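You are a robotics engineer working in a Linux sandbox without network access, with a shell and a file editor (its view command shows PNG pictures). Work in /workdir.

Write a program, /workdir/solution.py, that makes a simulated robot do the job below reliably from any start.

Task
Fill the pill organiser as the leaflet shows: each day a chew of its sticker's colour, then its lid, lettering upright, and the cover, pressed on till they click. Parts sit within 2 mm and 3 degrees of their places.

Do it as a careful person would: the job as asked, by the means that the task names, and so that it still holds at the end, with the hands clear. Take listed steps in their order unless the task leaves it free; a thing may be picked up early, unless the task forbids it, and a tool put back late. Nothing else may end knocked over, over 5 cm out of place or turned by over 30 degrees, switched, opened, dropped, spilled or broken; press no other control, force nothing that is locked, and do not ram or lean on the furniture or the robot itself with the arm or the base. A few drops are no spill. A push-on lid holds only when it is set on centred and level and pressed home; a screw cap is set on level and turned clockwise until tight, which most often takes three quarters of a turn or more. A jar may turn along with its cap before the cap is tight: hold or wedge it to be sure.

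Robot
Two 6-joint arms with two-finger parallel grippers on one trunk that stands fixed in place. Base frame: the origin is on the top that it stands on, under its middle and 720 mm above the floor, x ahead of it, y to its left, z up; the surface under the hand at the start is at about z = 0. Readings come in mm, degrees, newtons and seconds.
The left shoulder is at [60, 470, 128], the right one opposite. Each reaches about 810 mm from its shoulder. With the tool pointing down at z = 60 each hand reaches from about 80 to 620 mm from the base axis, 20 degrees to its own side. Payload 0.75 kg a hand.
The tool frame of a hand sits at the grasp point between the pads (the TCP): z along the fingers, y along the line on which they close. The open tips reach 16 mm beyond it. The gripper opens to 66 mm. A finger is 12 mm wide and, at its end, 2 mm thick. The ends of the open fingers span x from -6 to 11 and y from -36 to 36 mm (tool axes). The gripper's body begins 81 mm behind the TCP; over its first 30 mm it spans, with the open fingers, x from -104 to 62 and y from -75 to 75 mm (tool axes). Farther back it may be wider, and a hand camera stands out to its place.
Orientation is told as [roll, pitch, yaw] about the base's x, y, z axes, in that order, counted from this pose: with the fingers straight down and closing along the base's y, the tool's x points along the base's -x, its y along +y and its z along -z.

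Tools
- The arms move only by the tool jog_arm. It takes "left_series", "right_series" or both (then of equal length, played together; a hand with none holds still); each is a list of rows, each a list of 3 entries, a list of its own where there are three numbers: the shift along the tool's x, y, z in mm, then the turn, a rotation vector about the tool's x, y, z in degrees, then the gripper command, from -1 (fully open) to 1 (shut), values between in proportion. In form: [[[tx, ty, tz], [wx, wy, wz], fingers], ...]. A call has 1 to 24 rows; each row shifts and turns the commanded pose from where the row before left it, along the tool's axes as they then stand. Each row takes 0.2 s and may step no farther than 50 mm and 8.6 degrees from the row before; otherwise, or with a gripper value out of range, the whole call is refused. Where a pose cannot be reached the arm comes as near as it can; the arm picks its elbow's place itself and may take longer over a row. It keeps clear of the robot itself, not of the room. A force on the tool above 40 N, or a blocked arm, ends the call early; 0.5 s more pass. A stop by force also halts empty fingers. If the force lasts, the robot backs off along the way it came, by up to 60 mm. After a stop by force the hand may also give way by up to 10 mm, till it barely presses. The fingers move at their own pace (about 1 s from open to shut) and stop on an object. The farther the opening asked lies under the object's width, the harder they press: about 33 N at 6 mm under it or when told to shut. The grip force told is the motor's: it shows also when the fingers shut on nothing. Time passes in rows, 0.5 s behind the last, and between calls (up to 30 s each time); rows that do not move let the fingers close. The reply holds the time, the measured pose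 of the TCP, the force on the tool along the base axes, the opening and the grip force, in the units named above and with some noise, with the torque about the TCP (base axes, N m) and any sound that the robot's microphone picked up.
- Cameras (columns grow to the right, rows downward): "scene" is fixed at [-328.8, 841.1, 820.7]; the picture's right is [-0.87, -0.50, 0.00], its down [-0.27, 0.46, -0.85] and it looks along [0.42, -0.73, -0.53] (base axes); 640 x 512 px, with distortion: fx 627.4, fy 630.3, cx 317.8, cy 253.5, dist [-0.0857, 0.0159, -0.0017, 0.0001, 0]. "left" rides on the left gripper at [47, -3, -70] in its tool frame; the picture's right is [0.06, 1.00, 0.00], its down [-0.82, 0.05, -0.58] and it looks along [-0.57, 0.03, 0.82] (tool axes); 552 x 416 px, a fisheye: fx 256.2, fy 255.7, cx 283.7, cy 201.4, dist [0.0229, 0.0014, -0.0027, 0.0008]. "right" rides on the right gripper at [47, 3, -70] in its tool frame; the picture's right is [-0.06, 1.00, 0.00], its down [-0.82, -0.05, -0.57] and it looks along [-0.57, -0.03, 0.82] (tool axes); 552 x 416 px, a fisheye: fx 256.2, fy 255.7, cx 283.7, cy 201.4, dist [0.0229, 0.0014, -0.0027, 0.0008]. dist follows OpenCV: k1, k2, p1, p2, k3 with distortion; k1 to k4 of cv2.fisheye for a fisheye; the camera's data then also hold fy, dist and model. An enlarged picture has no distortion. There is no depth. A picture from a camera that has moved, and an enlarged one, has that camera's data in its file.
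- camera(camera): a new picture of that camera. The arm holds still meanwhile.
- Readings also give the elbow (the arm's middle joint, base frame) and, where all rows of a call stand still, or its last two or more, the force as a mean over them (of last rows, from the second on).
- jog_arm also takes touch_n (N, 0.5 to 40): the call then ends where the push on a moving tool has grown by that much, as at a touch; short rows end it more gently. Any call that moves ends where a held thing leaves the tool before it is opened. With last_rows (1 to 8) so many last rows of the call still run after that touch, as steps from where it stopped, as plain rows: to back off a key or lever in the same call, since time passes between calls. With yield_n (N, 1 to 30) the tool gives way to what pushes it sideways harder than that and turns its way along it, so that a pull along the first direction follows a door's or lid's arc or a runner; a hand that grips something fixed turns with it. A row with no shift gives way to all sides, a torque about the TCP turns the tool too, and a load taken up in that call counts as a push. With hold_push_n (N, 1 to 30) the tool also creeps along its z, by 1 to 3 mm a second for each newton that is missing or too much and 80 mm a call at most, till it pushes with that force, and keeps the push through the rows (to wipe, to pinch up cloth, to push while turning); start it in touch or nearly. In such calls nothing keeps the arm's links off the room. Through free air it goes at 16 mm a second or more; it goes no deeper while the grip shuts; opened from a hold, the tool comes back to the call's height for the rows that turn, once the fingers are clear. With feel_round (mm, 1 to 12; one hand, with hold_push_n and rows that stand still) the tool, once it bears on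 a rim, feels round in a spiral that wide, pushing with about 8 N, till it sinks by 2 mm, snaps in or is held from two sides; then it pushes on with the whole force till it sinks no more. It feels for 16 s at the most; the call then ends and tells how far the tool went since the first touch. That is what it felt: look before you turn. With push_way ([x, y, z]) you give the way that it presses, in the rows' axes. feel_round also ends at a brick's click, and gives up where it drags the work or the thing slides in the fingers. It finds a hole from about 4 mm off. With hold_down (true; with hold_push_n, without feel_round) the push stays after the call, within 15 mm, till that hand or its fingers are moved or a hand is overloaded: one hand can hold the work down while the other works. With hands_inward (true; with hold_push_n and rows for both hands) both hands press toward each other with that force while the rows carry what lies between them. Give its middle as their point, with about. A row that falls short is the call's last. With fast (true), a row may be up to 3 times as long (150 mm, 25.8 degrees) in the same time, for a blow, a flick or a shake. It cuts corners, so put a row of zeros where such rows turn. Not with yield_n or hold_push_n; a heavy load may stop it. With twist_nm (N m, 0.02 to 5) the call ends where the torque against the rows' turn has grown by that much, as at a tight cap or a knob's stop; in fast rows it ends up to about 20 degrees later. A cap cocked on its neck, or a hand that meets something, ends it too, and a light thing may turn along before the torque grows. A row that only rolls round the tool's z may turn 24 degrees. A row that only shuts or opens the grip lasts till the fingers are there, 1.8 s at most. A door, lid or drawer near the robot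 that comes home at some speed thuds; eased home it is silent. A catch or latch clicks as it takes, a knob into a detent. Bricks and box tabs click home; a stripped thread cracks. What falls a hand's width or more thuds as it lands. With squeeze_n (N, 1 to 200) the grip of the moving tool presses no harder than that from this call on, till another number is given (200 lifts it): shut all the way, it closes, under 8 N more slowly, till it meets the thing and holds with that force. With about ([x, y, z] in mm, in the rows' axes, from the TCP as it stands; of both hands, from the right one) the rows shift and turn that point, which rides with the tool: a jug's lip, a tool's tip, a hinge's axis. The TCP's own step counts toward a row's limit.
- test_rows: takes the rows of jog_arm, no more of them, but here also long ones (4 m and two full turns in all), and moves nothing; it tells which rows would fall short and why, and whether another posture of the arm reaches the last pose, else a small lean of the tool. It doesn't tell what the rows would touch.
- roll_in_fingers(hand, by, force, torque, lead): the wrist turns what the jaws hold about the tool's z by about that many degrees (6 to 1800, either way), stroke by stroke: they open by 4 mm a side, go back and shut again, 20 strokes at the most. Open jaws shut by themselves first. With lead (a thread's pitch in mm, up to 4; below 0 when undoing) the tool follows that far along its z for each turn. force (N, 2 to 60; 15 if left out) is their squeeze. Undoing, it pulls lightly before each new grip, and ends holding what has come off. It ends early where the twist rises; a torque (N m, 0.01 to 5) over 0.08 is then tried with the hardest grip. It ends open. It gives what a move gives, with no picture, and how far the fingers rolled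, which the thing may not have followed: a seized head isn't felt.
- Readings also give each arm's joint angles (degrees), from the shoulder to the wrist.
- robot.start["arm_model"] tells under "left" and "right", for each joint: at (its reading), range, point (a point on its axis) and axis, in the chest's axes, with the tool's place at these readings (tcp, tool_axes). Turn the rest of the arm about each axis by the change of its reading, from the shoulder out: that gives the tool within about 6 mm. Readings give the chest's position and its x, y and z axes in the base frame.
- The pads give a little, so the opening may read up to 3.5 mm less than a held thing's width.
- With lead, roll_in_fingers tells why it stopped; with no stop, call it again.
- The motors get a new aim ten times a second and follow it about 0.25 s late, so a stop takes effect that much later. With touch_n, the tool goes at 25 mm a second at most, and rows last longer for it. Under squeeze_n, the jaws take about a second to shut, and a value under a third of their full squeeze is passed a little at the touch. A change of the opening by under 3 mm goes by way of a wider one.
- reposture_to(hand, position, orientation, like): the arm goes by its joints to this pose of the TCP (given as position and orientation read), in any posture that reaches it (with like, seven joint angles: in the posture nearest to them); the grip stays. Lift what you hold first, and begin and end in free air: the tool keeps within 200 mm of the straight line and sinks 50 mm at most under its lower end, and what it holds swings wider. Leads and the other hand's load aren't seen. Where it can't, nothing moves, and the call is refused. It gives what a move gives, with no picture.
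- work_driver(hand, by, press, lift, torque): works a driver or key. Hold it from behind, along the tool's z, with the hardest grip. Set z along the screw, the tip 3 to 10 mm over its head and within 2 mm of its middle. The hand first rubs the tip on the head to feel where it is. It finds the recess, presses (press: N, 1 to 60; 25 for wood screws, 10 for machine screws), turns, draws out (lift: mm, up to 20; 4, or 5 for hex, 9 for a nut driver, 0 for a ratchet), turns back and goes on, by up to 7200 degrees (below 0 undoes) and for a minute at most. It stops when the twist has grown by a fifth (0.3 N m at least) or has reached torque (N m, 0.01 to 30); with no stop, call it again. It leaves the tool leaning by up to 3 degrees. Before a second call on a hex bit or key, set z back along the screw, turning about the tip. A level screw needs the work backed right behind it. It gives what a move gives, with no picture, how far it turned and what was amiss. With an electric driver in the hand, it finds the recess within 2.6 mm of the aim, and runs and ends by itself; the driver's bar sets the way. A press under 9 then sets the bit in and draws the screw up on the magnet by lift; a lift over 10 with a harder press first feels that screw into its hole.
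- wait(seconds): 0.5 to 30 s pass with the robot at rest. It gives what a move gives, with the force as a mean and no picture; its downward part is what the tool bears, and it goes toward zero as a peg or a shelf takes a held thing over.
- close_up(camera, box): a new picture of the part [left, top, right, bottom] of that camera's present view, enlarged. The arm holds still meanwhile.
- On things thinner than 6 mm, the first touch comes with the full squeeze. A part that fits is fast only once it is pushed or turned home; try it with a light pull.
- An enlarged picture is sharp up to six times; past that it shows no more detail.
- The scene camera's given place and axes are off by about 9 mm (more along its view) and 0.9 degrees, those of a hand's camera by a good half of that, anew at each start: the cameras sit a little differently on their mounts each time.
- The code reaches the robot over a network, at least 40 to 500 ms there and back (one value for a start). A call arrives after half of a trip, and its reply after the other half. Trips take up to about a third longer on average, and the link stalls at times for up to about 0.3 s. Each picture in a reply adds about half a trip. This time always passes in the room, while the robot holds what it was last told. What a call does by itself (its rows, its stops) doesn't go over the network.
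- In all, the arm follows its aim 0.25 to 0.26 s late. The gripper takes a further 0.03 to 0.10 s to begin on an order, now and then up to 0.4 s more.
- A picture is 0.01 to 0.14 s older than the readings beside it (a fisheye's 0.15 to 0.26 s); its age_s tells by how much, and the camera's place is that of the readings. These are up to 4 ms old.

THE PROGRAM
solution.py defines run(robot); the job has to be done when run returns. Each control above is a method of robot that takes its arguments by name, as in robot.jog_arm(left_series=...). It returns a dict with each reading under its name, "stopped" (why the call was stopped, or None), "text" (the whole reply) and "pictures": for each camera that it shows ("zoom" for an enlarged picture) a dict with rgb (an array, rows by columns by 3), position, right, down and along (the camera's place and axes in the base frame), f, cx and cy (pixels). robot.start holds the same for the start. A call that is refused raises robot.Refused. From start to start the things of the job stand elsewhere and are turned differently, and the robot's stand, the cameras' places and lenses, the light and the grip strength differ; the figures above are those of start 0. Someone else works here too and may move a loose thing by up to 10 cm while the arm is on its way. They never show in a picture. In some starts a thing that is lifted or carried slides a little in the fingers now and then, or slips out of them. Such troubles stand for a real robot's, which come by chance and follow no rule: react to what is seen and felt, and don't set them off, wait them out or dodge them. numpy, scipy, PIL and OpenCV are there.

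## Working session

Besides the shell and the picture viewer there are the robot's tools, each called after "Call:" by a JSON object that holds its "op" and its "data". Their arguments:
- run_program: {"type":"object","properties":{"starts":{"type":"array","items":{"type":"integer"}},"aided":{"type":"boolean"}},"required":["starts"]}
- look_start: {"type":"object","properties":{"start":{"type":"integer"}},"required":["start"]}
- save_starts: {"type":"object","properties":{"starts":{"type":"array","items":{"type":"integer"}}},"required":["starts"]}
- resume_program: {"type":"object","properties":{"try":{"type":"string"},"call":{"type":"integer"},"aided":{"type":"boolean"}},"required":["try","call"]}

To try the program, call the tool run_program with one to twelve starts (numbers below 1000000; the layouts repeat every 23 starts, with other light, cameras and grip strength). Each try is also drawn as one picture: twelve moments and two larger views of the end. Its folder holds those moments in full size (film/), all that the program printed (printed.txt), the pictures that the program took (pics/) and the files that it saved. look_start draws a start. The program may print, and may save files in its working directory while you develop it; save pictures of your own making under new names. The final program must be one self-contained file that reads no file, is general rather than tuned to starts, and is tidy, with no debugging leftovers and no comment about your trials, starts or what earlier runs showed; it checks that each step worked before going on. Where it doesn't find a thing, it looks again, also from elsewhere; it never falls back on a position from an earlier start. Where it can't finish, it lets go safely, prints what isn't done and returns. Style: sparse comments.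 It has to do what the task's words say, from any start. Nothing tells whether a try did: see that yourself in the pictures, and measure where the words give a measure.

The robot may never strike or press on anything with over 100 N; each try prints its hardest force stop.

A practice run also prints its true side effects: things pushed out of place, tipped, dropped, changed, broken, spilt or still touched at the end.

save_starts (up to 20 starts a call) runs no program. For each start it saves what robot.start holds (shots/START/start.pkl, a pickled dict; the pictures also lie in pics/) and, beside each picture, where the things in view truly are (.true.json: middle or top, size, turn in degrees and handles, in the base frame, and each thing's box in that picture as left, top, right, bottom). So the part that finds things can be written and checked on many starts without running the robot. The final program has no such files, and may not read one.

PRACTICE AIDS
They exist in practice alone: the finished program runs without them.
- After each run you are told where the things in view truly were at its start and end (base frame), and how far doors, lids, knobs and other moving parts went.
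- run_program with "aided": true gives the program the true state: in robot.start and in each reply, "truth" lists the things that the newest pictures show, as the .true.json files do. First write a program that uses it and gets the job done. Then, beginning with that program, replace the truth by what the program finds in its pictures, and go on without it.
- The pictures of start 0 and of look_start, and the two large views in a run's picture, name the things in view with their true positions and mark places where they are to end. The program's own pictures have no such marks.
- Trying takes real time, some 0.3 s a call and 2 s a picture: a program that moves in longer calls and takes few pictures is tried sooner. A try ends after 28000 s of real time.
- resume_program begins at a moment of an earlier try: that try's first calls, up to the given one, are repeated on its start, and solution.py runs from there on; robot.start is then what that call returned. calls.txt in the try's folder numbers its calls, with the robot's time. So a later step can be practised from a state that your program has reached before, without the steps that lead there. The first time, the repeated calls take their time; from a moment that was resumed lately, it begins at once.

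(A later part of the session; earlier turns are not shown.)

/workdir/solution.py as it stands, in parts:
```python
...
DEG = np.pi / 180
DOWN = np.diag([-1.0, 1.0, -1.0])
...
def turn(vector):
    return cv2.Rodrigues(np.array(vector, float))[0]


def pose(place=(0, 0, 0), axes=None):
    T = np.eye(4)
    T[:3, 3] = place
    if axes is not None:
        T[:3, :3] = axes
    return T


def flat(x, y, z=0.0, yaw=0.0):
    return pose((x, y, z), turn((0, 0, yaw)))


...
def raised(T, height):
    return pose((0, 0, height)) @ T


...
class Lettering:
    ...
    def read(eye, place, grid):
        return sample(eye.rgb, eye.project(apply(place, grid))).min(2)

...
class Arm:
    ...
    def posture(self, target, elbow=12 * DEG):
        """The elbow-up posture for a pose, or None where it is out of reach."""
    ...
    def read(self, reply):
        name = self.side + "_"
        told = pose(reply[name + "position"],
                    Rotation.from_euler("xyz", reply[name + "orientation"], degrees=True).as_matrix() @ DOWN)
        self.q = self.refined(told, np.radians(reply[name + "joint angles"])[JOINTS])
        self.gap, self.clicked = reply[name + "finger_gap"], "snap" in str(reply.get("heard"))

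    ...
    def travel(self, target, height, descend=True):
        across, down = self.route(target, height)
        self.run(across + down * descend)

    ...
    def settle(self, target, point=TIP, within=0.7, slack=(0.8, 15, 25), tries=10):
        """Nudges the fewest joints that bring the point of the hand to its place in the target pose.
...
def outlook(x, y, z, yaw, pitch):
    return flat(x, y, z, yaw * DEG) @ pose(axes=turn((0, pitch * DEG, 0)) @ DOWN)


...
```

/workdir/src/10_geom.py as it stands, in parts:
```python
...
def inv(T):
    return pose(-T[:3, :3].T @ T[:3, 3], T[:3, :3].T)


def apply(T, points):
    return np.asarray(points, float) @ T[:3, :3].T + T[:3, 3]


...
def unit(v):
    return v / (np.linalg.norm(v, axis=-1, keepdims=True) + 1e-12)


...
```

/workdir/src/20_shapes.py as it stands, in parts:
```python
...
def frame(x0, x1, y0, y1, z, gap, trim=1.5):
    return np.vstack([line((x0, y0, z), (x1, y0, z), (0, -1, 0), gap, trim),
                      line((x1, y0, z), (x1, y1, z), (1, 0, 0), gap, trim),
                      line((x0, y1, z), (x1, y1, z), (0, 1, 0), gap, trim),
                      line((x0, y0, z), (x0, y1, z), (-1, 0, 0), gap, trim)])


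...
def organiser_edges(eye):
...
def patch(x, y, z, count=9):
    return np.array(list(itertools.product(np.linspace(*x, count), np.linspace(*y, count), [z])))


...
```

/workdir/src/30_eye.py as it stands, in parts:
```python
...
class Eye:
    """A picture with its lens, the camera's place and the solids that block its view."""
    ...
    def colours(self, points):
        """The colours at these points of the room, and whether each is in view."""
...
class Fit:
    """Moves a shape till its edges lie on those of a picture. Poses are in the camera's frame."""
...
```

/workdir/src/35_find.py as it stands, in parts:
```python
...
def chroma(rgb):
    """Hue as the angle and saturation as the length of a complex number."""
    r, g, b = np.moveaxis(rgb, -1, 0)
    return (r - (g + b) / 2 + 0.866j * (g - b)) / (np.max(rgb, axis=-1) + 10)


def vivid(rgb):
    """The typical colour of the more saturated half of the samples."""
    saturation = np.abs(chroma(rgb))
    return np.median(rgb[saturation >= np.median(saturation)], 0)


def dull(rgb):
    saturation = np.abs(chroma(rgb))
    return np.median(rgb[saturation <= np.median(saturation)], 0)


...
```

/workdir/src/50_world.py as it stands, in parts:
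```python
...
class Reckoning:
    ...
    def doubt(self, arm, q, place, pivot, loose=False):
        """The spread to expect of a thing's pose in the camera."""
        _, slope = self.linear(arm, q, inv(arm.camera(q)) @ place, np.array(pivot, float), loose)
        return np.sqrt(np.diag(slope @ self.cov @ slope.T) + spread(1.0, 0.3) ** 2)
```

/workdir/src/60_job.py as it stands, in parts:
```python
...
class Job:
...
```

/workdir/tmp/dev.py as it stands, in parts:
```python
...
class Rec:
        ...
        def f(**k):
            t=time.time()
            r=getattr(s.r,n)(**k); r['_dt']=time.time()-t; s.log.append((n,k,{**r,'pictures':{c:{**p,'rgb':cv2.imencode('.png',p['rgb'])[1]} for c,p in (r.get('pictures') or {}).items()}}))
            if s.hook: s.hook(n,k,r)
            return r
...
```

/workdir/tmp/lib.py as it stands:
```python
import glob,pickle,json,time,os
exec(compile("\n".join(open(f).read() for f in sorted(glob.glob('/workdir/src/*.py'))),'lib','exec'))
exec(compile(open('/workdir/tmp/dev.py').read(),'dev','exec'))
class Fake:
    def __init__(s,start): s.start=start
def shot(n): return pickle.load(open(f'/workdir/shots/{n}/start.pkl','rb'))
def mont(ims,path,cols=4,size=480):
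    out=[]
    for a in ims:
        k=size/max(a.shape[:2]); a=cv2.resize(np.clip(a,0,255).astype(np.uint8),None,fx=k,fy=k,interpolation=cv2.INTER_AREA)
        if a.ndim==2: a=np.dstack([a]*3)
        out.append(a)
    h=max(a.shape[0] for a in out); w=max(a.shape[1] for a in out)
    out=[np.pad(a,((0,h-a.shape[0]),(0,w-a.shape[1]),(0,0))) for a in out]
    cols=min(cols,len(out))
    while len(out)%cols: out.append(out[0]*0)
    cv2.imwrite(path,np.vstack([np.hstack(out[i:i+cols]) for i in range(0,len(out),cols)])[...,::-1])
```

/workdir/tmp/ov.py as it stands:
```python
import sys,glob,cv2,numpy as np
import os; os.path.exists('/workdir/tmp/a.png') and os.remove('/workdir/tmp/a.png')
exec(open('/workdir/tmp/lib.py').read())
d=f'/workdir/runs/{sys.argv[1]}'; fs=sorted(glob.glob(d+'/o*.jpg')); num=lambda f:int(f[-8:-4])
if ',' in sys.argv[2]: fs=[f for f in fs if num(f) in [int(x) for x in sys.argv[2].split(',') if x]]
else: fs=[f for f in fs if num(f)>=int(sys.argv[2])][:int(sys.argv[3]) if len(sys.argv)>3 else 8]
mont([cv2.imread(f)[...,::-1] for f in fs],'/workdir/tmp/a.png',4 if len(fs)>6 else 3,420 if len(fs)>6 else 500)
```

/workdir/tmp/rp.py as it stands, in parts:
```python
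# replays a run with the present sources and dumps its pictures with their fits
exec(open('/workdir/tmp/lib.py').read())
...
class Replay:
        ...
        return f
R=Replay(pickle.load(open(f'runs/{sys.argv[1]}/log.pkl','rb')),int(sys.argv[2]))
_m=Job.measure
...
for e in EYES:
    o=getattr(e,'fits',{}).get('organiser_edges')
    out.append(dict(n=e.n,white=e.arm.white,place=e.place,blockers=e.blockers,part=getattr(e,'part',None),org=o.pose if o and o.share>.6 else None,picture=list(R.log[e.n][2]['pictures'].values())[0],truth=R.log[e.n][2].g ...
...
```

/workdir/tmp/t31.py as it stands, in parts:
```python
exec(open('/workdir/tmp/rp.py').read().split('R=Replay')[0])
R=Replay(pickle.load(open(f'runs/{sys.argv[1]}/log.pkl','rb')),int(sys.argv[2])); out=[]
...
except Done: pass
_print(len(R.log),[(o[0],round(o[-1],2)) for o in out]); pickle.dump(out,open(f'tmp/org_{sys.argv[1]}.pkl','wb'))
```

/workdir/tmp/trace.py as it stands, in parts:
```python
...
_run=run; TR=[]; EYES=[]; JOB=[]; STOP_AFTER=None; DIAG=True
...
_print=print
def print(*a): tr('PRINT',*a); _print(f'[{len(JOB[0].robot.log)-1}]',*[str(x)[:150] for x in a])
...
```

Call:
{"op": "run_program", "data": {"starts": [24]}}

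```text
start 24: the program ran to its end; ended at 135 s after 118 calls; force stops 0; side effects: none; picture: runs/026_start24/film.png
truly, at the start (base frame, mm): calcium chew middle [414.0, 141.0, 7.0], turned 129.0 degrees; iron chew middle [479.0, 79.0, 7.0], turned -35.0 degrees; calcium chew middle [250.0, 106.0, 7.0], turned 116.0 degrees; zinc chew middle [328.0, 137.0, 7.0], turned -13.0 degrees; iron chew middle [298.0, 90.0, 7.0], turned 137.0 degrees; calcium chew middle [164.0, 64.0, 7.0], turned -97.0 degrees; zinc chew middle [283.0, 249.0, 7.0], turned -161.0 degrees; monday lid middle [516.0, -401.0, 8.0], turned 30.0 degrees; tuesday lid middle [203.0, -277.0, 8.0], turned 90.0 degrees; wednesday lid middle [403.0, -488.0, 8.0], turned -127.0 degrees; thursday lid middle [366.0, -322.0, 8.0], turned 23.0 degrees; friday lid middle [122.0, -92.0, 8.0], turned -55.0 degrees; saturday lid middle [264.0, -370.0, 8.0], turned -128.0 degrees; sunday lid middle [188.0, -446.0, 8.0], turned -122.0 degrees; organiser cover middle [463.0, -138.0, 13.0], turned -82.0 degrees; pill organiser middle [318.0, -90.0, 20.0], turned -90.0 degrees
truly, at the end (base frame, mm): calcium chew middle [414.0, 141.0, 7.0], turned 129.0 degrees; iron chew middle [479.0, 79.0, 7.0], turned -35.0 degrees; calcium chew middle [250.0, 106.0, 7.0], turned 116.0 degrees; zinc chew middle [328.0, 137.0, 7.0], turned -13.0 degrees; iron chew middle [298.0, 90.0, 7.0], turned 137.0 degrees; calcium chew middle [164.0, 64.0, 7.0], turned -97.0 degrees; zinc chew middle [283.0, 249.0, 7.0], turned -161.0 degrees; monday lid middle [516.0, -401.0, 8.0], turned 30.0 degrees; tuesday lid middle [203.0, -277.0, 8.0], turned 90.0 degrees; wednesday lid middle [403.0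, -488.0, 8.0], turned -127.0 degrees; thursday lid middle [366.0, -322.0, 8.0], turned 23.0 degrees; friday lid middle [122.0, -92.0, 8.0], turned -55.0 degrees; saturday lid middle [264.0, -370.0, 8.0], turned -128.0 degrees; sunday lid middle [188.0, -446.0, 8.0], turned -122.0 degrees; organiser cover middle [463.0, -138.0, 13.0], turned -82.0 degrees; price ticket middle [230.0, 304.0, 29.0], turned -90.0 degrees
wait dt 1.16 elbow 35.1 [-0.05 -0.06 -0.02 -0.02 -0.05  0.07  0.08  0.05] z 1.6
zero dt 0.87 elbow 35.3 [-0.14 -0.01 -0.1   0.11  0.1   0.03  0.01  0.  ] z 1.0
zero dt 0.87 elbow 38.4 [ 0.03  0.01 -0.   -0.07 -0.1   0.09  0.08 -0.04] z 1.2
wait dt 1.14 elbow 38.4 [-0.15 -0.16  0.13  0.09  0.06 -0.03 -0.05  0.12] z 1.5
cam dt 0.86 elbow 38.5 [-0.02 -0.04 -0.06 -0.15 -0.08  0.12  0.11  0.1 ] z 0.8
zero3 dt 1.46 elbow 38.6 [-0.02 -0.1  -0.13  0.2   0.16  0.14 -0.12 -0.12] z 1.2
sq dt 0.86 elbow 38.6 [-0.02 -0.03 -0.06  0.09  0.02  0.01 -0.   -0.01] z 0.5
wait dt 1.16 elbow 47.0 [ 0.03 -0.08 -0.   -0.07 -0.01  0.    0.06  0.06] z 0.8
zero dt 0.87 elbow 47.1 [-0.04 -0.04 -0.03 -0.05 -0.07  0.08  0.08  0.08] z 0.1
zero dt 0.86 elbow 47.2 [ 0.04 -0.04  0.06 -0.01 -0.12  0.04  0.03  0.  ] z 1.1
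wait dt 1.19 elbow 47.3 [-0.1   0.02  0.    0.11  0.09  0.08  0.06 -0.28] z 0.7
cam dt 0.86 elbow 47.0 [-0.03 -0.06 -0.06 -0.07  0.09  0.08  0.02  0.02] z 0.4
zero3 dt 1.47 elbow 47.1 [ 0.03  0.02  0.01  0.03  0.02  0.01 -0.06 -0.06] z 0.5
sq dt 0.87 elbow 47.3 [ 0.02  0.02  0.   -0.   -0.   -0.   -0.01 -0.01] z 0.2
```

```bash
cd /workdir; cat > tmp/e41.py <<'EOF'
def run(robot):
    np.set_printoptions(precision=2,suppress=True,linewidth=200)
    L=Arm(robot,'left'); A=Arm(robot,'right')
    L.travel(outlook(300,420,250,0,0),130)
    def show(tag,f,n):
        out=[]; q0=A.q
        for i in range(n):
            r=f(i); A.read(r); out.append((r['clock'],A.q[1]/DEG,A.q[2]/DEG,A.q[4]/DEG,r['right_position'][2]))
        o=np.array(out); print(tag,'elbow',round(q0[2]/DEG,1),o[:,2]-q0[2]/DEG,'sh',o[:,1]-q0[1]/DEG,'z',np.ptp(o[:,4]).round(1))
    Z=[[0,0,0],[0,0,0],-1]
    T=outlook(247,105,50,-63+180*0,8)
    for yaw in (-63,27,-153):
        T=flat(247,105,0,yaw*DEG)@pose((0,0,50),turn((0,8*DEG,0))@DOWN)
        q=A.posture(T); print(yaw,None if q is None else q/DEG)
    T=outlook(247,105,42,-63,8); A.travel(T,70); T=raised(T,0)
    show('wait',lambda i:robot.wait(seconds=0.5),6)
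    show('grip',lambda i:robot.jog_arm(right_series=[[[0,0,0],[0,0,0],-0.5*(i%2)]]*2),6)
    show('z+-',lambda i:robot.jog_arm(right_series=[[[0,0,(-1)**i*0.5],[0,0,0],0]]+[[[0,0,0],[0,0,0],0]]*4),8)
    show('wait',lambda i:robot.wait(seconds=0.5),6)
    A.opening=33
    for k in range(2):
        out=[]
        for j in range(8):
            q=A.q; A.settle(raised(T,3*k),tries=1); out.append(((A.q-q)[[1,2,4]]/DEG))
        print('settle',np.array(out).T)
        show('wait',lambda i:robot.wait(seconds=0.5),6)
EOF
cat src/*.py tmp/e41.py > solution.py
```

```text
(no output)
```

Call:
{"op": "run_program", "data": {"starts": [24]}}

```text
start 24: the program ran to its end; ended at 83 s after 56 calls; force stops 0; side effects: none; picture: runs/027_start24/film.png
truly, at the start (base frame, mm): calcium chew middle [414.0, 141.0, 7.0], turned 129.0 degrees; iron chew middle [479.0, 79.0, 7.0], turned -35.0 degrees; calcium chew middle [250.0, 106.0, 7.0], turned 116.0 degrees; zinc chew middle [328.0, 137.0, 7.0], turned -13.0 degrees; iron chew middle [298.0, 90.0, 7.0], turned 137.0 degrees; calcium chew middle [164.0, 64.0, 7.0], turned -97.0 degrees; zinc chew middle [283.0, 249.0, 7.0], turned -161.0 degrees; monday lid middle [516.0, -401.0, 8.0], turned 30.0 degrees; tuesday lid middle [203.0, -277.0, 8.0], turned 90.0 degrees; wednesday lid middle [403.0, -488.0, 8.0], turned -127.0 degrees; thursday lid middle [366.0, -322.0, 8.0], turned 23.0 degrees; friday lid middle [122.0, -92.0, 8.0], turned -55.0 degrees; saturday lid middle [264.0, -370.0, 8.0], turned -128.0 degrees; sunday lid middle [188.0, -446.0, 8.0], turned -122.0 degrees; organiser cover middle [463.0, -138.0, 13.0], turned -82.0 degrees; pill organiser middle [318.0, -90.0,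 20.0], turned -90.0 degrees
truly, at the end (base frame, mm): calcium chew middle [414.0, 141.0, 7.0], turned 129.0 degrees; iron chew middle [479.0, 79.0, 7.0], turned -35.0 degrees; calcium chew middle [250.0, 106.0, 7.0], turned 116.0 degrees; zinc chew middle [328.0, 137.0, 7.0], turned -13.0 degrees; iron chew middle [298.0, 90.0, 7.0], turned 137.0 degrees; calcium chew middle [164.0, 64.0, 7.0], turned -97.0 degrees; zinc chew middle [283.0, 249.0, 7.0], turned -161.0 degrees; monday lid middle [516.0, -401.0, 8.0], turned 30.0 degrees; tuesday lid middle [203.0, -277.0, 8.0], turned 90.0 degrees; wednesday lid middle [403.0, -488.0, 8.0], turned -127.0 degrees; thursday lid middle [366.0, -322.0, 8.0], turned 23.0 degrees; friday lid middle [122.0, -92.0, 8.0], turned -55.0 degrees; saturday lid middle [264.0, -370.0, 8.0], turned -128.0 degrees; sunday lid middle [188.0, -446.0, 8.0], turned -122.0 degrees; organiser cover middle [463.0, -138.0, 13.0], turned -82.0 degrees; pill organiser middle [318.0, -90.0, 20.0], turned -90.0 degrees
-63 [ 70.03  57.59  30.65   5.88  86.27 132.9 ]
27 None
-153 [  73.9    57.63   30.57   -5.89   86.31 -133.03]
wait elbow 30.4 [-0.02 -0.01 -0.03 -0.14  0.01  0.11] sh [-0.02 -0.04 -0.06 -0.04 -0.15 -0.23] z 1.5
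grip elbow 30.5 [0.48 0.06 1.04 0.88 1.27 1.19] sh [-0.12 -0.67 -0.74 -0.7  -0.93 -0.92] z 7.9
z+- elbow 31.7 [-0.19 -0.48 -0.65 -0.39 -0.52 -0.54 -0.46 -0.66] sh [ 0.07  0.06  0.11 -0.05 -0.01 -0.01 -0.06  0.01] z 3.2
wait elbow 31.1 [-0.12 -0.12  0.    0.06  0.18  0.17] sh [ 0.04  0.03 -0.05 -0.09 -0.16 -0.16] z 0.6
settle [[ 0.07 -0.15  0.08  0.06  0.15  0.72  0.   -0.09]
 [-0.13  0.05 -0.07 -0.1  -0.45 -1.49  0.94  1.67]
 [ 0.44 -0.33 -0.02  0.28  0.16  0.95 -0.31 -1.05]]
wait elbow 31.6 [-0.06 -0.12 -0.07 -0.    0.14  0.02] sh [ 0.   -0.01 -0.07 -0.13 -0.22 -0.2 ] z 1.7
settle [[-0.63 -0.3   0.14 -0.07 -0.01  0.04 -0.05  0.02]
 [-0.68  0.13 -1.53  1.05  0.92 -0.7  -0.09 -0.13]
 [ 0.42 -0.17  0.81 -0.81 -0.14  0.12  0.26  0.13]]
wait elbow 30.6 [-0.05 -0.15 -0.15 -0.23 -0.26 -0.34] sh [0.01 0.05 0.05 0.09 0.1  0.13] z 0.3
```

```bash
cd /workdir; grep -B7 -A14 "shifted" runs/024_start27/trace.txt | cut -c1-170; grep -B9 -A3 "shifted" runs/024_start35/trace.txt | cut -c1-170; grep -B8 -A8 "not seen" runs/024_start2[47]/trace.txt | cut -d/ -f3- | cut -c1-150
```

```text
[355]   measure Tuesday lid 0.79 164 [-0.5 -1.5  1.8 -1.8  0.3 -0.1]
[357]   measure Tuesday lid 0.76 162 [-0.1  0.7 -0.   0.  -0.  -0.3]
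[360]   settle 1.23
[364]   settle 0.61
[365]   fingers 0.0 gap 33.5 moved [-0.2  0.  -0.3  0.3 -0.  -0.1] elbow 138
[365]   grip Tuesday lid 33.5 [-0.  -0.  -0.1 -0.   0.   0. ]
[368]   measure Tuesday lid 0.19 34 [ 0.7 -0.  -0.8  0.4 -0.  -0.7]
[368] PRINT the Tuesday lid has shifted in the fingers
[370]   measure Tuesday lid 0.91 162 [ 0.1 -0.5 -1.7 -9.7 -0.1 -0.3]
[384]   settle 1.34
[387]   settle 1.65
[388]   fingers 47.0 gap 47.4 moved [-1.8 -0.1 -0.1  0.1 -0.1 -0.7] elbow 129
[389] PLAN Tuesday lid right (0, 0) [119.8 -19.6  -0.7] -> [336.  -17.2  29.  -89.6]
[395]   measure Tuesday lid 0.96 171 [-0.1 -0.2  0.7  0.   0.2 -0.3]
[397]   measure Tuesday lid 0.96 169 [ 0.2 -0.1  0.1  0.2  0.2  0.2]
[399]   settle 0.49
[406]   settle 0.64
[407]   fingers 0.0 gap 47.1 moved [-0.  -0.1  0.   0.  -0.  -0.3] elbow 90
[407]   grip Tuesday lid 47.1 [ 0.   0.   0.6  0.  -1.4  0. ]
[409]   measure Tuesday lid 0.95 177 [ 0.2  0.1  0.3 -0.1  0.  -0.6]
[409]   org True 0.90 245 [ 0.8  1.5 -0.1  0.4  0.2 -0. ]
[409]   on seat [ 1.8 -0.4 11.6 -0.2 -0.2 -0.7]
[467] DONE lid 0
[467] PLAN Tuesday lid right (90, 37) [ 188.2 -461.9  -69.4] -> [180. -20.   0.  45.]
[473]   measure Tuesday lid 0.95 204 [-0.3  2.3  3.  -0.4  0.1  0.9]
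[475]   measure Tuesday lid 0.93 177 [-0.   0.2 -0.5 -0.2  0.2 -0. ]
[476]   settle 0.27
[480]   settle 0.48
[481]   fingers 0.0 gap 33.3 moved [ 0.2  0.2 -0.  -0.1  0.2 -0. ] elbow 138
[481]   grip Tuesday lid 33.3 [-0.  -0.1  0.3 -0.2  0.  -0. ]
[484]   measure Tuesday lid 0.28 45 [-0.3  0.5 -3.3  0.8 -0.6  0.1]
[484] PRINT the Tuesday lid has shifted in the fingers
[486]   measure Tuesday lid 0.29 46 [-0.5  0.2 -2.7  2.5 -0.  -0.4]
[486] PRINT Stopped: the Tuesday lid has shifted in the fingers
trace.txt-[637]   measure green chew 1.00 124 [ 0.4 -0.  -1.6  0.1 -0.2  0.1]
trace.txt-[640]   settle 1.21
trace.txt-[647]   settle 0.56
trace.txt-[648]   measure green chew 0.95 119 [ 0.1  0.2  0.2 -0.1 -0.  -0.2]
trace.txt-[649]   fingers 0.0 gap 17.7 moved [ 1.  -0.5 -0.6  0.1  0.2  0.1] elbow 86
trace.txt-[649]   grip green chew 17.7 [ 1.2  0.  -0.2  0.   0.1  0. ]
trace.txt-[651]   letter 0.97 [-0.5 -0.1  0.5 -0.6 -0.8 -0.3]
trace.txt-[651]   org False 0.48 165 [-0.4  0.6 -3.  -0.4 -1.3  0.3]
trace.txt:[651] PRINT the organiser is not seen well enough
trace.txt-[653]   letter 1.00 [ 0.  -0.1 -0.2 -1.1  0.8 -0.1]
trace.txt-[657]   settle 0.61
trace.txt-[658]   settle 0.38
trace.txt-[659]   fingers 31.0 gap 30.6 moved [-0.3  0.9 -0.1 -0.3 -0.1 -0. ] elbow 84
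trace.txt-[660] PLAN green chew right (0, 8) [ 200.2  -19.9 -180. ] -> [ 326.3 -199.     9.   -90.6]
trace.txt-[666]   measure green chew 0.83 108 [-0.3 -0.   0.1 -0.4  0.5  0. ]
trace.txt-[668]   measure green chew 0.92 103 [ 0.8 -0.6 -1.3  0.2 -0.2  0.1]
trace.txt-[669]   settle 0.62
--
trace.txt-[602]   measure Sunday lid 0.98 201 [ 0.1 -0.2  0.3 -0.1 -0.1  0. ]
trace.txt-[604]   measure Sunday lid 0.86 186 [ 0.8 -0.1 -0.2  0.2  0.1 -0.2]
trace.txt-[605]   settle 0.95
trace.txt-[611]   settle 0.25
trace.txt-[612]   fingers 0.0 gap 47.1 moved [ 0.3  0.   0.1 -0.1  0.1 -0.2] elbow 134
trace.txt-[612]   grip Sunday lid 47.1 [-0.4  0.  -0.3  0.   0.2 -0. ]
trace.txt-[614]   measure Sunday lid 0.94 156 [ 0.4  0.   0.2  0.9  1.3 -0.4]
trace.txt-[614]   org False 0.69 52 [ 0.7  0.7 -0.1 -0.   0.3  0.1]
trace.txt:[614] PRINT the organiser is not seen well enough
trace.txt-[616]   measure Sunday lid 0.93 173 [-0.4 -0.  -0.5 -0.6 -1.9  0.1]
trace.txt-[630]   settle 9.47
trace.txt-[633]   settle 12.65
trace.txt-[634]   fingers 61.0 gap 61.1 moved [ 0.5  0.3  0.2 -0.1 -0.1  0.1] elbow 85
trace.txt-[635] PLAN Sunday lid right (0, 0) [168.6  -3.2  -0.9] -> [ 337.1 -197.2   29.   -89.6]
trace.txt-[641]   measure Sunday lid 0.96 170 [-0.2  0.1  0.7 -0.3  0.2 -0.2]
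trace.txt-[643]   measure Sunday lid 0.95 168 [-0.3 -0.1 -0.   0.4 -0.   0.5]
trace.txt-[644]   settle 1.03
```

```bash
cd /workdir; python3 - <<'EOF'
exec(open('/workdir/tmp/lib.py').read())
fs=[('024_start27',368),('024_start27',371),('024_start27',614),('024_start35',484),('024_start35',486),('024_start24',651)]
ims=[]
for r,n in fs:
    c=sorted(glob.glob(f'runs/{r}/o*.jpg'),key=lambda f:abs(int(f[-8:-4])-n-.1))[0]; ims.append(cv2.imread(c)[...,::-1])
mont(ims,'tmp/a.png',3,500)
EOF
```

```text
(no output)
```

View /workdir/tmp/a.png

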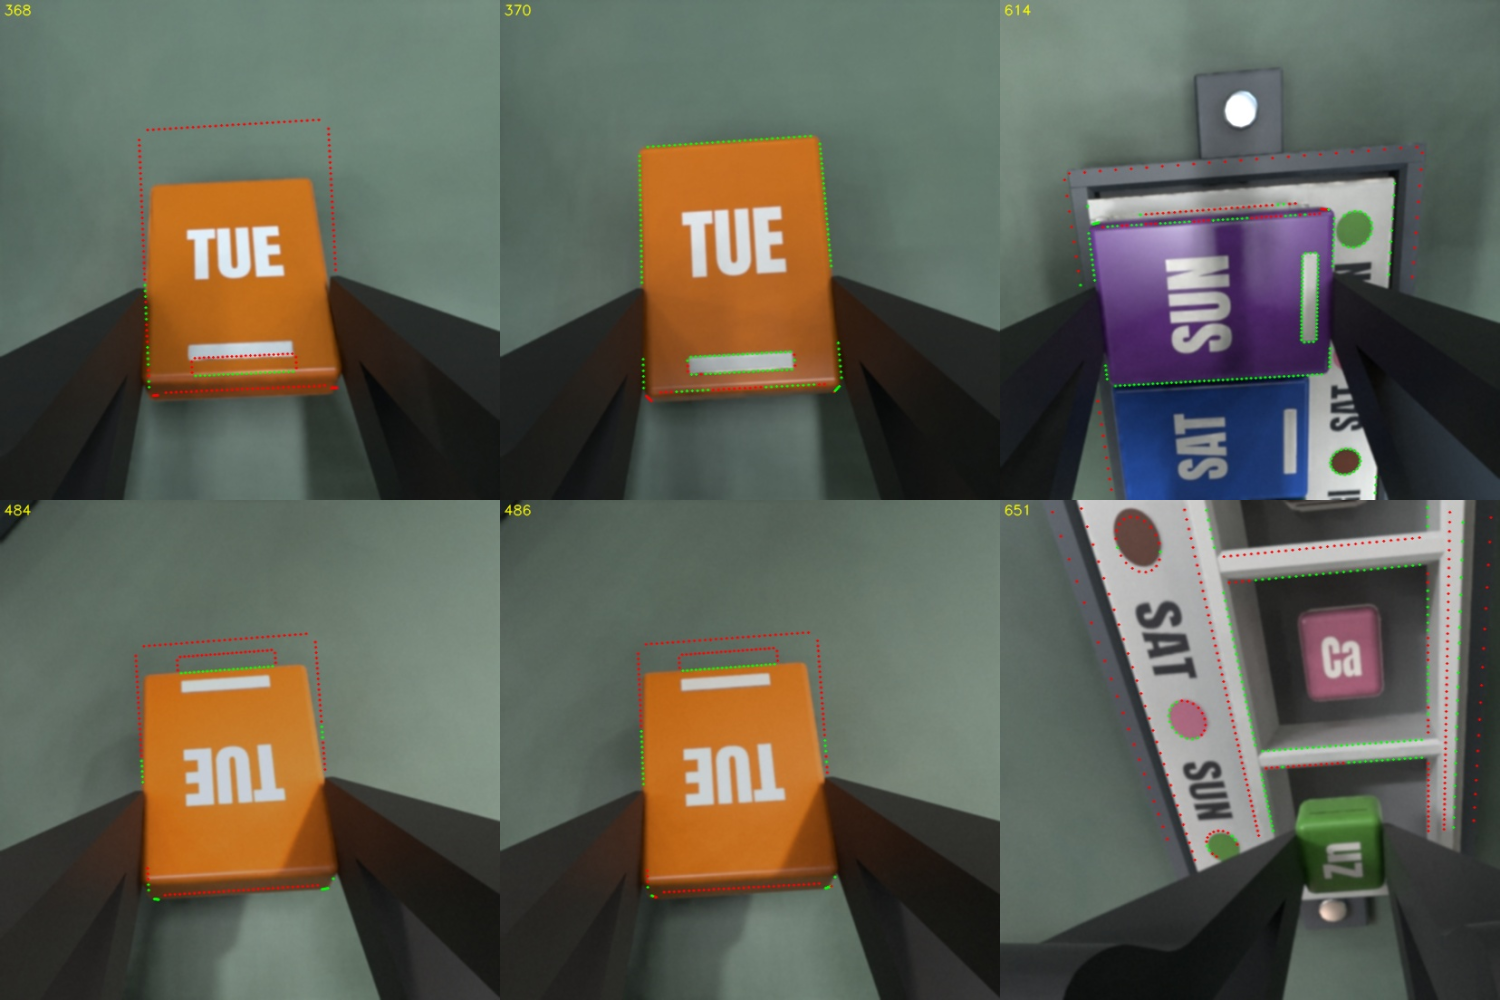

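```bash
cd /workdir; mkdir -p old; cp -r src old/src024; cat > tmp/t40.py <<'EOF'
# replay: dumps weak organiser fits and the colours seen in close-ups
exec(open('/workdir/tmp/rp.py').read().split('R=Replay')[0])
R=Replay(pickle.load(open(f'runs/{sys.argv[1]}/log.pkl','rb')),int(sys.argv[2])); out=[]; cols=[]
_so=Job.sight_organiser
def so(s,eye,guess=None,blockers=()):
    d=s.reckoning.doubt(eye.arm,eye.q,s.organiser,np.array([0,0,20.]))
    r=_so(s,eye,guess,blockers); f=eye.fits['organiser_edges']
    if eye.model is None and (f.share<.75 or f.count<110): out.append((eye.n,R.log[eye.n][2]['pictures']['zoom'],f.guess,f.blockers,d,f.share,eye.arm.white))
    return r
Job.sight_organiser=so
_m=Job.measure
def m(s,eye,part,place,*a,**k):
    r=_m(s,eye,part,place,*a,**k); kind,(x,y)=part.kind,part.kind.half; place=eye.place@r.pose
    inside, seen = eye.colours(apply(place, patch((-0.8 * x, 0.8 * x), (-0.75 * y, 0.75 * y), kind.top, 15)))
    outside, around = eye.colours(apply(place, frame(-x - 12, x + 12, -y - 12, y + 12, kind.top / 2, 2)[:, :3]))
    if s.held is None and place[2,3]<5:
        a,b=inside[seen],outside[around]
        cols.append((eye.n,str(part),round(r.share,2),int(np.angle(chroma(vivid(a)),deg=True)),round(float(abs(chroma(vivid(a))-chroma(dull(b)))),2),np.round(np.log(np.median(a,0)+10)-np.log(np.median(b,0)+10),2)))
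    return r
Job.measure=m
try: _run(R)
except Done: pass
_print(sys.argv[1],len(R.log),[(o[0],round(o[-2],2)) for o in out]); pickle.dump((out,cols),open(f'tmp/org_{sys.argv[1]}.pkl','wb'))
EOF
mkdir -p /tmp/w1 /tmp/w2; for w in w1 w2; do ln -sfn /workdir/runs /tmp/$w/runs; ln -sfn /workdir/tmp /tmp/$w/tmp; done
(cd /tmp/w1; for s in 24 25 29; do OMP_NUM_THREADS=1 python3 /workdir/tmp/t40.py 024_start$s 2000 2>&1 | tail -1; done) & (cd /tmp/w2; for s in 27 28 35; do OMP_NUM_THREADS=1 python3 /workdir/tmp/t40.py 024_start$s 2000 2>&1 | tail -1; done); wait
```

```text
024_start27 699 [(302, np.float64(0.66)), (312, np.float64(0.66)), (314, np.float64(0.65)), (324, np.float64(0.74)), (614, np.float64(0.69)), (656, np.float64(0.89)), (670, np.float64(0.88))]
024_start24 968 [(72, np.float64(0.71)), (112, np.float64(0.7)), (118, np.float64(0.74)), (120, np.float64(0.74)), (122, np.float64(0.74)), (143, np.float64(0.74)), (145, np.float64(0.72)), (150, np.float64(0.68)), (152, np.float64(0.64)), (157, np.float64(0.65)), (160, np.float64(0.74)), (199, np.float64(0.69)), (201, np.float64(0.66)), (211, np.float64(0.66)), (213, np.float64(0.69)), (221, np.float64(0.66)), (223, np.float64(0.68)), (227, np.float64(0.7)), (229, np.float64(0.71)), (231, np.float64(0.68)), (234, np.float64(0.63)), (236, np.float64(0.66)), (333, np.float64(0.73)), (335, np.float64(0.67)), (340, np.float64(0.64)), (342, np.float64(0.65)), (344, np.float64(0.66)), (349, np.float64(0.67)), (351, np.float64(0.64)), (353, np.float64(0.67)), (359, np.float64(0.64)), (377, np.float64(0.63)), (596, np.float64(0.7)), (601, np.float64(0.7)), (603, np.float64(0.71)), (605, np.float64(0.71)), (651, np.float64(0.48)), (685, np.float64(0.56)), (719, np.float64(0.69)), (727, np.float64(0.65)), (775, np.float64(0.69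)), (785, np.float64(0.74)), (848, np.float64(0.58)), (855, np.float64(0.67)), (920, np.float64(0.88))]
024_start28 634 [(59, np.float64(0.73)), (69, np.float64(0.74)), (71, np.float64(0.72)), (598, np.float64(0.96))]
024_start25 473 [(427, np.float64(0.95))]
KeyboardInterrupt: too many troubles
024_start35 489 [(313, np.float64(0.73))]
```

```bash
cd /workdir; cat > tmp/q.py <<'EOF'
import pickle,glob,numpy as np,collections
D=collections.defaultdict(list)
for f in sorted(glob.glob('tmp/org_024*.pkl')):
    o=pickle.load(open(f,'rb'))
    if not isinstance(o,tuple): continue
    for n,name,share,hue,c,lg in o[1]:
        if c<0.15 or 'cover' in name: print(f[-11:-4],n,name,share,hue,c,lg)
        else: D[name].append((hue,c,share))
for k,v in sorted(D.items()): v=np.array(v); print(k,len(v),v.min(0),v.max(0))
EOF
python3 tmp/q.py; python3 tmp/ov.py 024_start24 152,234,377,651,685,848,
```

```text
start24 933 clear cover 0.99 -176 0.09 [0.14 0.14 0.23]
start24 935 clear cover 0.91 -173 0.1 [0.13 0.15 0.23]
start25 439 clear cover 0.99 -173 0.08 [0.03 0.   0.1 ]
start25 441 clear cover 0.92 -171 0.09 [ 0.02 -0.    0.1 ]
start27 676 clear cover 0.98 -173 0.08 [0.27 0.19 0.31]
start27 678 clear cover 0.99 -172 0.09 [0.24 0.16 0.27]
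start28 530 Sunday lid 0.71 149 0.02 [-0.17 -0.17 -0.17]
start28 613 clear cover 0.98 -170 0.09 [0.08 0.06 0.15]
start28 615 clear cover 0.95 -173 0.09 [0.03 0.   0.09]
start35 392 Monday lid 0.79 154 0.02 [-0.16 -0.16 -0.16]
Friday lid 8 [-179.      0.55    0.91] [-178.      0.68    0.99]
Monday lid 11 [1.   0.56 0.75] [3.   0.79 0.98]
Saturday lid 8 [-139.      0.54    0.92] [-137.      0.61    0.96]
Sunday lid 13 [-88.     0.44   0.86] [-85.     0.55   0.98]
Thursday lid 8 [124.     0.31   0.84] [133.     0.45   0.96]
Tuesday lid 12 [20.    0.53  0.76] [27.    0.79  0.96]
Wednesday lid 8 [50.    0.73  0.7 ] [53.    0.77  0.99]
brown chew 43 [1.   0.22 0.78] [18.    0.65  1.  ]
green chew 49 [97.    0.3   0.56] [105.     0.43   1.  ]
pink chew 64 [-26.    0.4   0.7] [-14.     0.46   1.  ]
```

View /workdir/tmp/a.png

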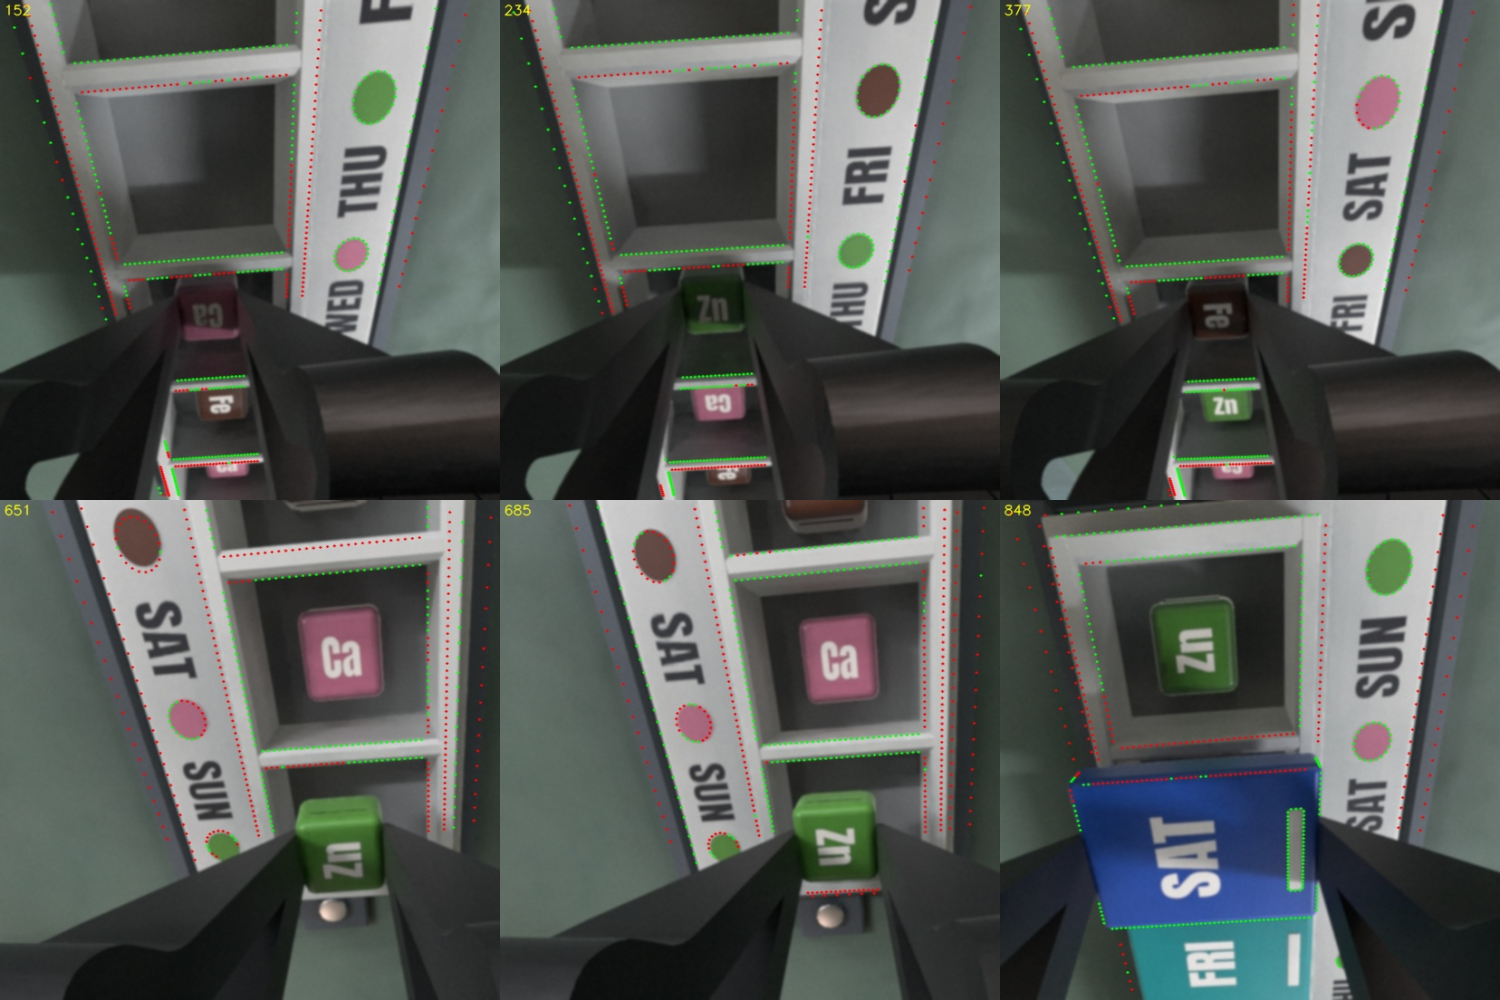

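```bash
cd /workdir; cat > tmp/t41.py <<'EOF'
exec(open('/workdir/tmp/lib.py').read())
pivot=np.array([0,0,20.])
def stickers(eye):
    e=organiser_edges(eye); return e[np.abs(e[:,2]-17)<1.5]
for f in sorted(glob.glob('tmp/org_024*.pkl')):
    o=pickle.load(open(f,'rb'))
    if not isinstance(o,tuple): continue
    for n,pic,guess,bl,d,share,white in o[0]:
        eye=Eye(pic); eye.rgb/=white; reach=np.linalg.norm(d[:2]); t=time.time()
        opt=dict(pivot=pivot,blockers=bl)
        a=max((Fit(eye,organiser_edges,guess,k*d,min(30,times*reach),**opt) for k,times in ((2,3),(3,4.5),(4,6))),key=lambda f:f.score)
        t1=time.time()-t
        s=Fit(eye,stickers,guess,3*d,min(30,6*reach),**opt)
        b=Fit(eye,organiser_edges,s.pose,3*d,1,**opt)
        ray=unit(apply(guess,pivot))
        c=max((Fit(eye,organiser_edges,pose((0,0,z))@guess,3*d,min(30,4.5*reach),**opt) for z in (-6,-3,3,6)),key=lambda f:f.score)
        g=lambda f:f'{f.score:4.0f} {f.share:.2f}'
        diff=lambda f:np.abs(apply(f.pose,apply(inv(a.pose),(0,0,100)))-(0,0,100)).max()
        if max(b.score,c.score)>a.score+5 or b.score<a.score-15: print(f[-6:-4],n,'now',g(a),'| stick',g(b),f'{diff(b):.1f}','| z',g(c),f'{diff(c):.1f}',d[:3],round(t1,2))
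EOF
python3 tmp/t41.py
```

```text
Traceback (most recent call last):
  File "/workdir/tmp/t41.py", line 9, in <module>
    eye=Eye(pic); eye.rgb/=white; reach=np.linalg.norm(d[:2]); t=time.time()
  File "lib", line 301, in __init__
numpy.exceptions.AxisError: axis 2 is out of bounds for array of dimension 2
```

```bash
cd /workdir; sed -i "s/eye=Eye(pic);/eye=Eye({**pic,'rgb':cv2.imdecode(pic['rgb'],1)});/" tmp/t41.py; python3 tmp/t41.py
```

```text
24 150 now  115 0.68 | stick   87 0.61 0.5 | z  117 0.68 0.0 [1.1 1.1 1.1] 0.16
24 157 now  107 0.65 | stick   86 0.60 0.4 | z  107 0.65 0.0 [1.1 1.1 1.1] 0.17
24 199 now  108 0.71 | stick   81 0.63 1.3 | z  109 0.71 0.0 [1.1 1.1 1. ] 0.19
24 221 now  108 0.67 | stick   96 0.64 0.2 | z  114 0.68 0.0 [1.1 1.1 1. ] 0.16
24 340 now  101 0.64 | stick   76 0.58 0.5 | z   37 0.49 1.2 [1.1 1.1 1. ] 0.15
24 342 now  103 0.65 | stick   87 0.61 0.5 | z   45 0.51 1.3 [1.1 1.1 1. ] 0.15
24 353 now  116 0.67 | stick   99 0.63 0.1 | z   60 0.54 1.7 [1.1 1.1 1. ] 0.14
24 605 now  123 0.71 | stick  103 0.66 0.3 | z   38 0.50 0.8 [1.1 1.1 1.1] 0.16
24 651 now   30 0.49 | stick  139 0.83 2.5 | z   62 0.59 5.5 [1.1 1.1 1.1] 0.18
24 685 now   52 0.56 | stick  148 0.85 2.1 | z  147 0.85 2.1 [1.1 1.1 1.1] 0.16
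24 775 now   71 0.69 | stick   80 0.73 2.1 | z   72 0.69 0.0 [1. 1. 1.] 0.19
```

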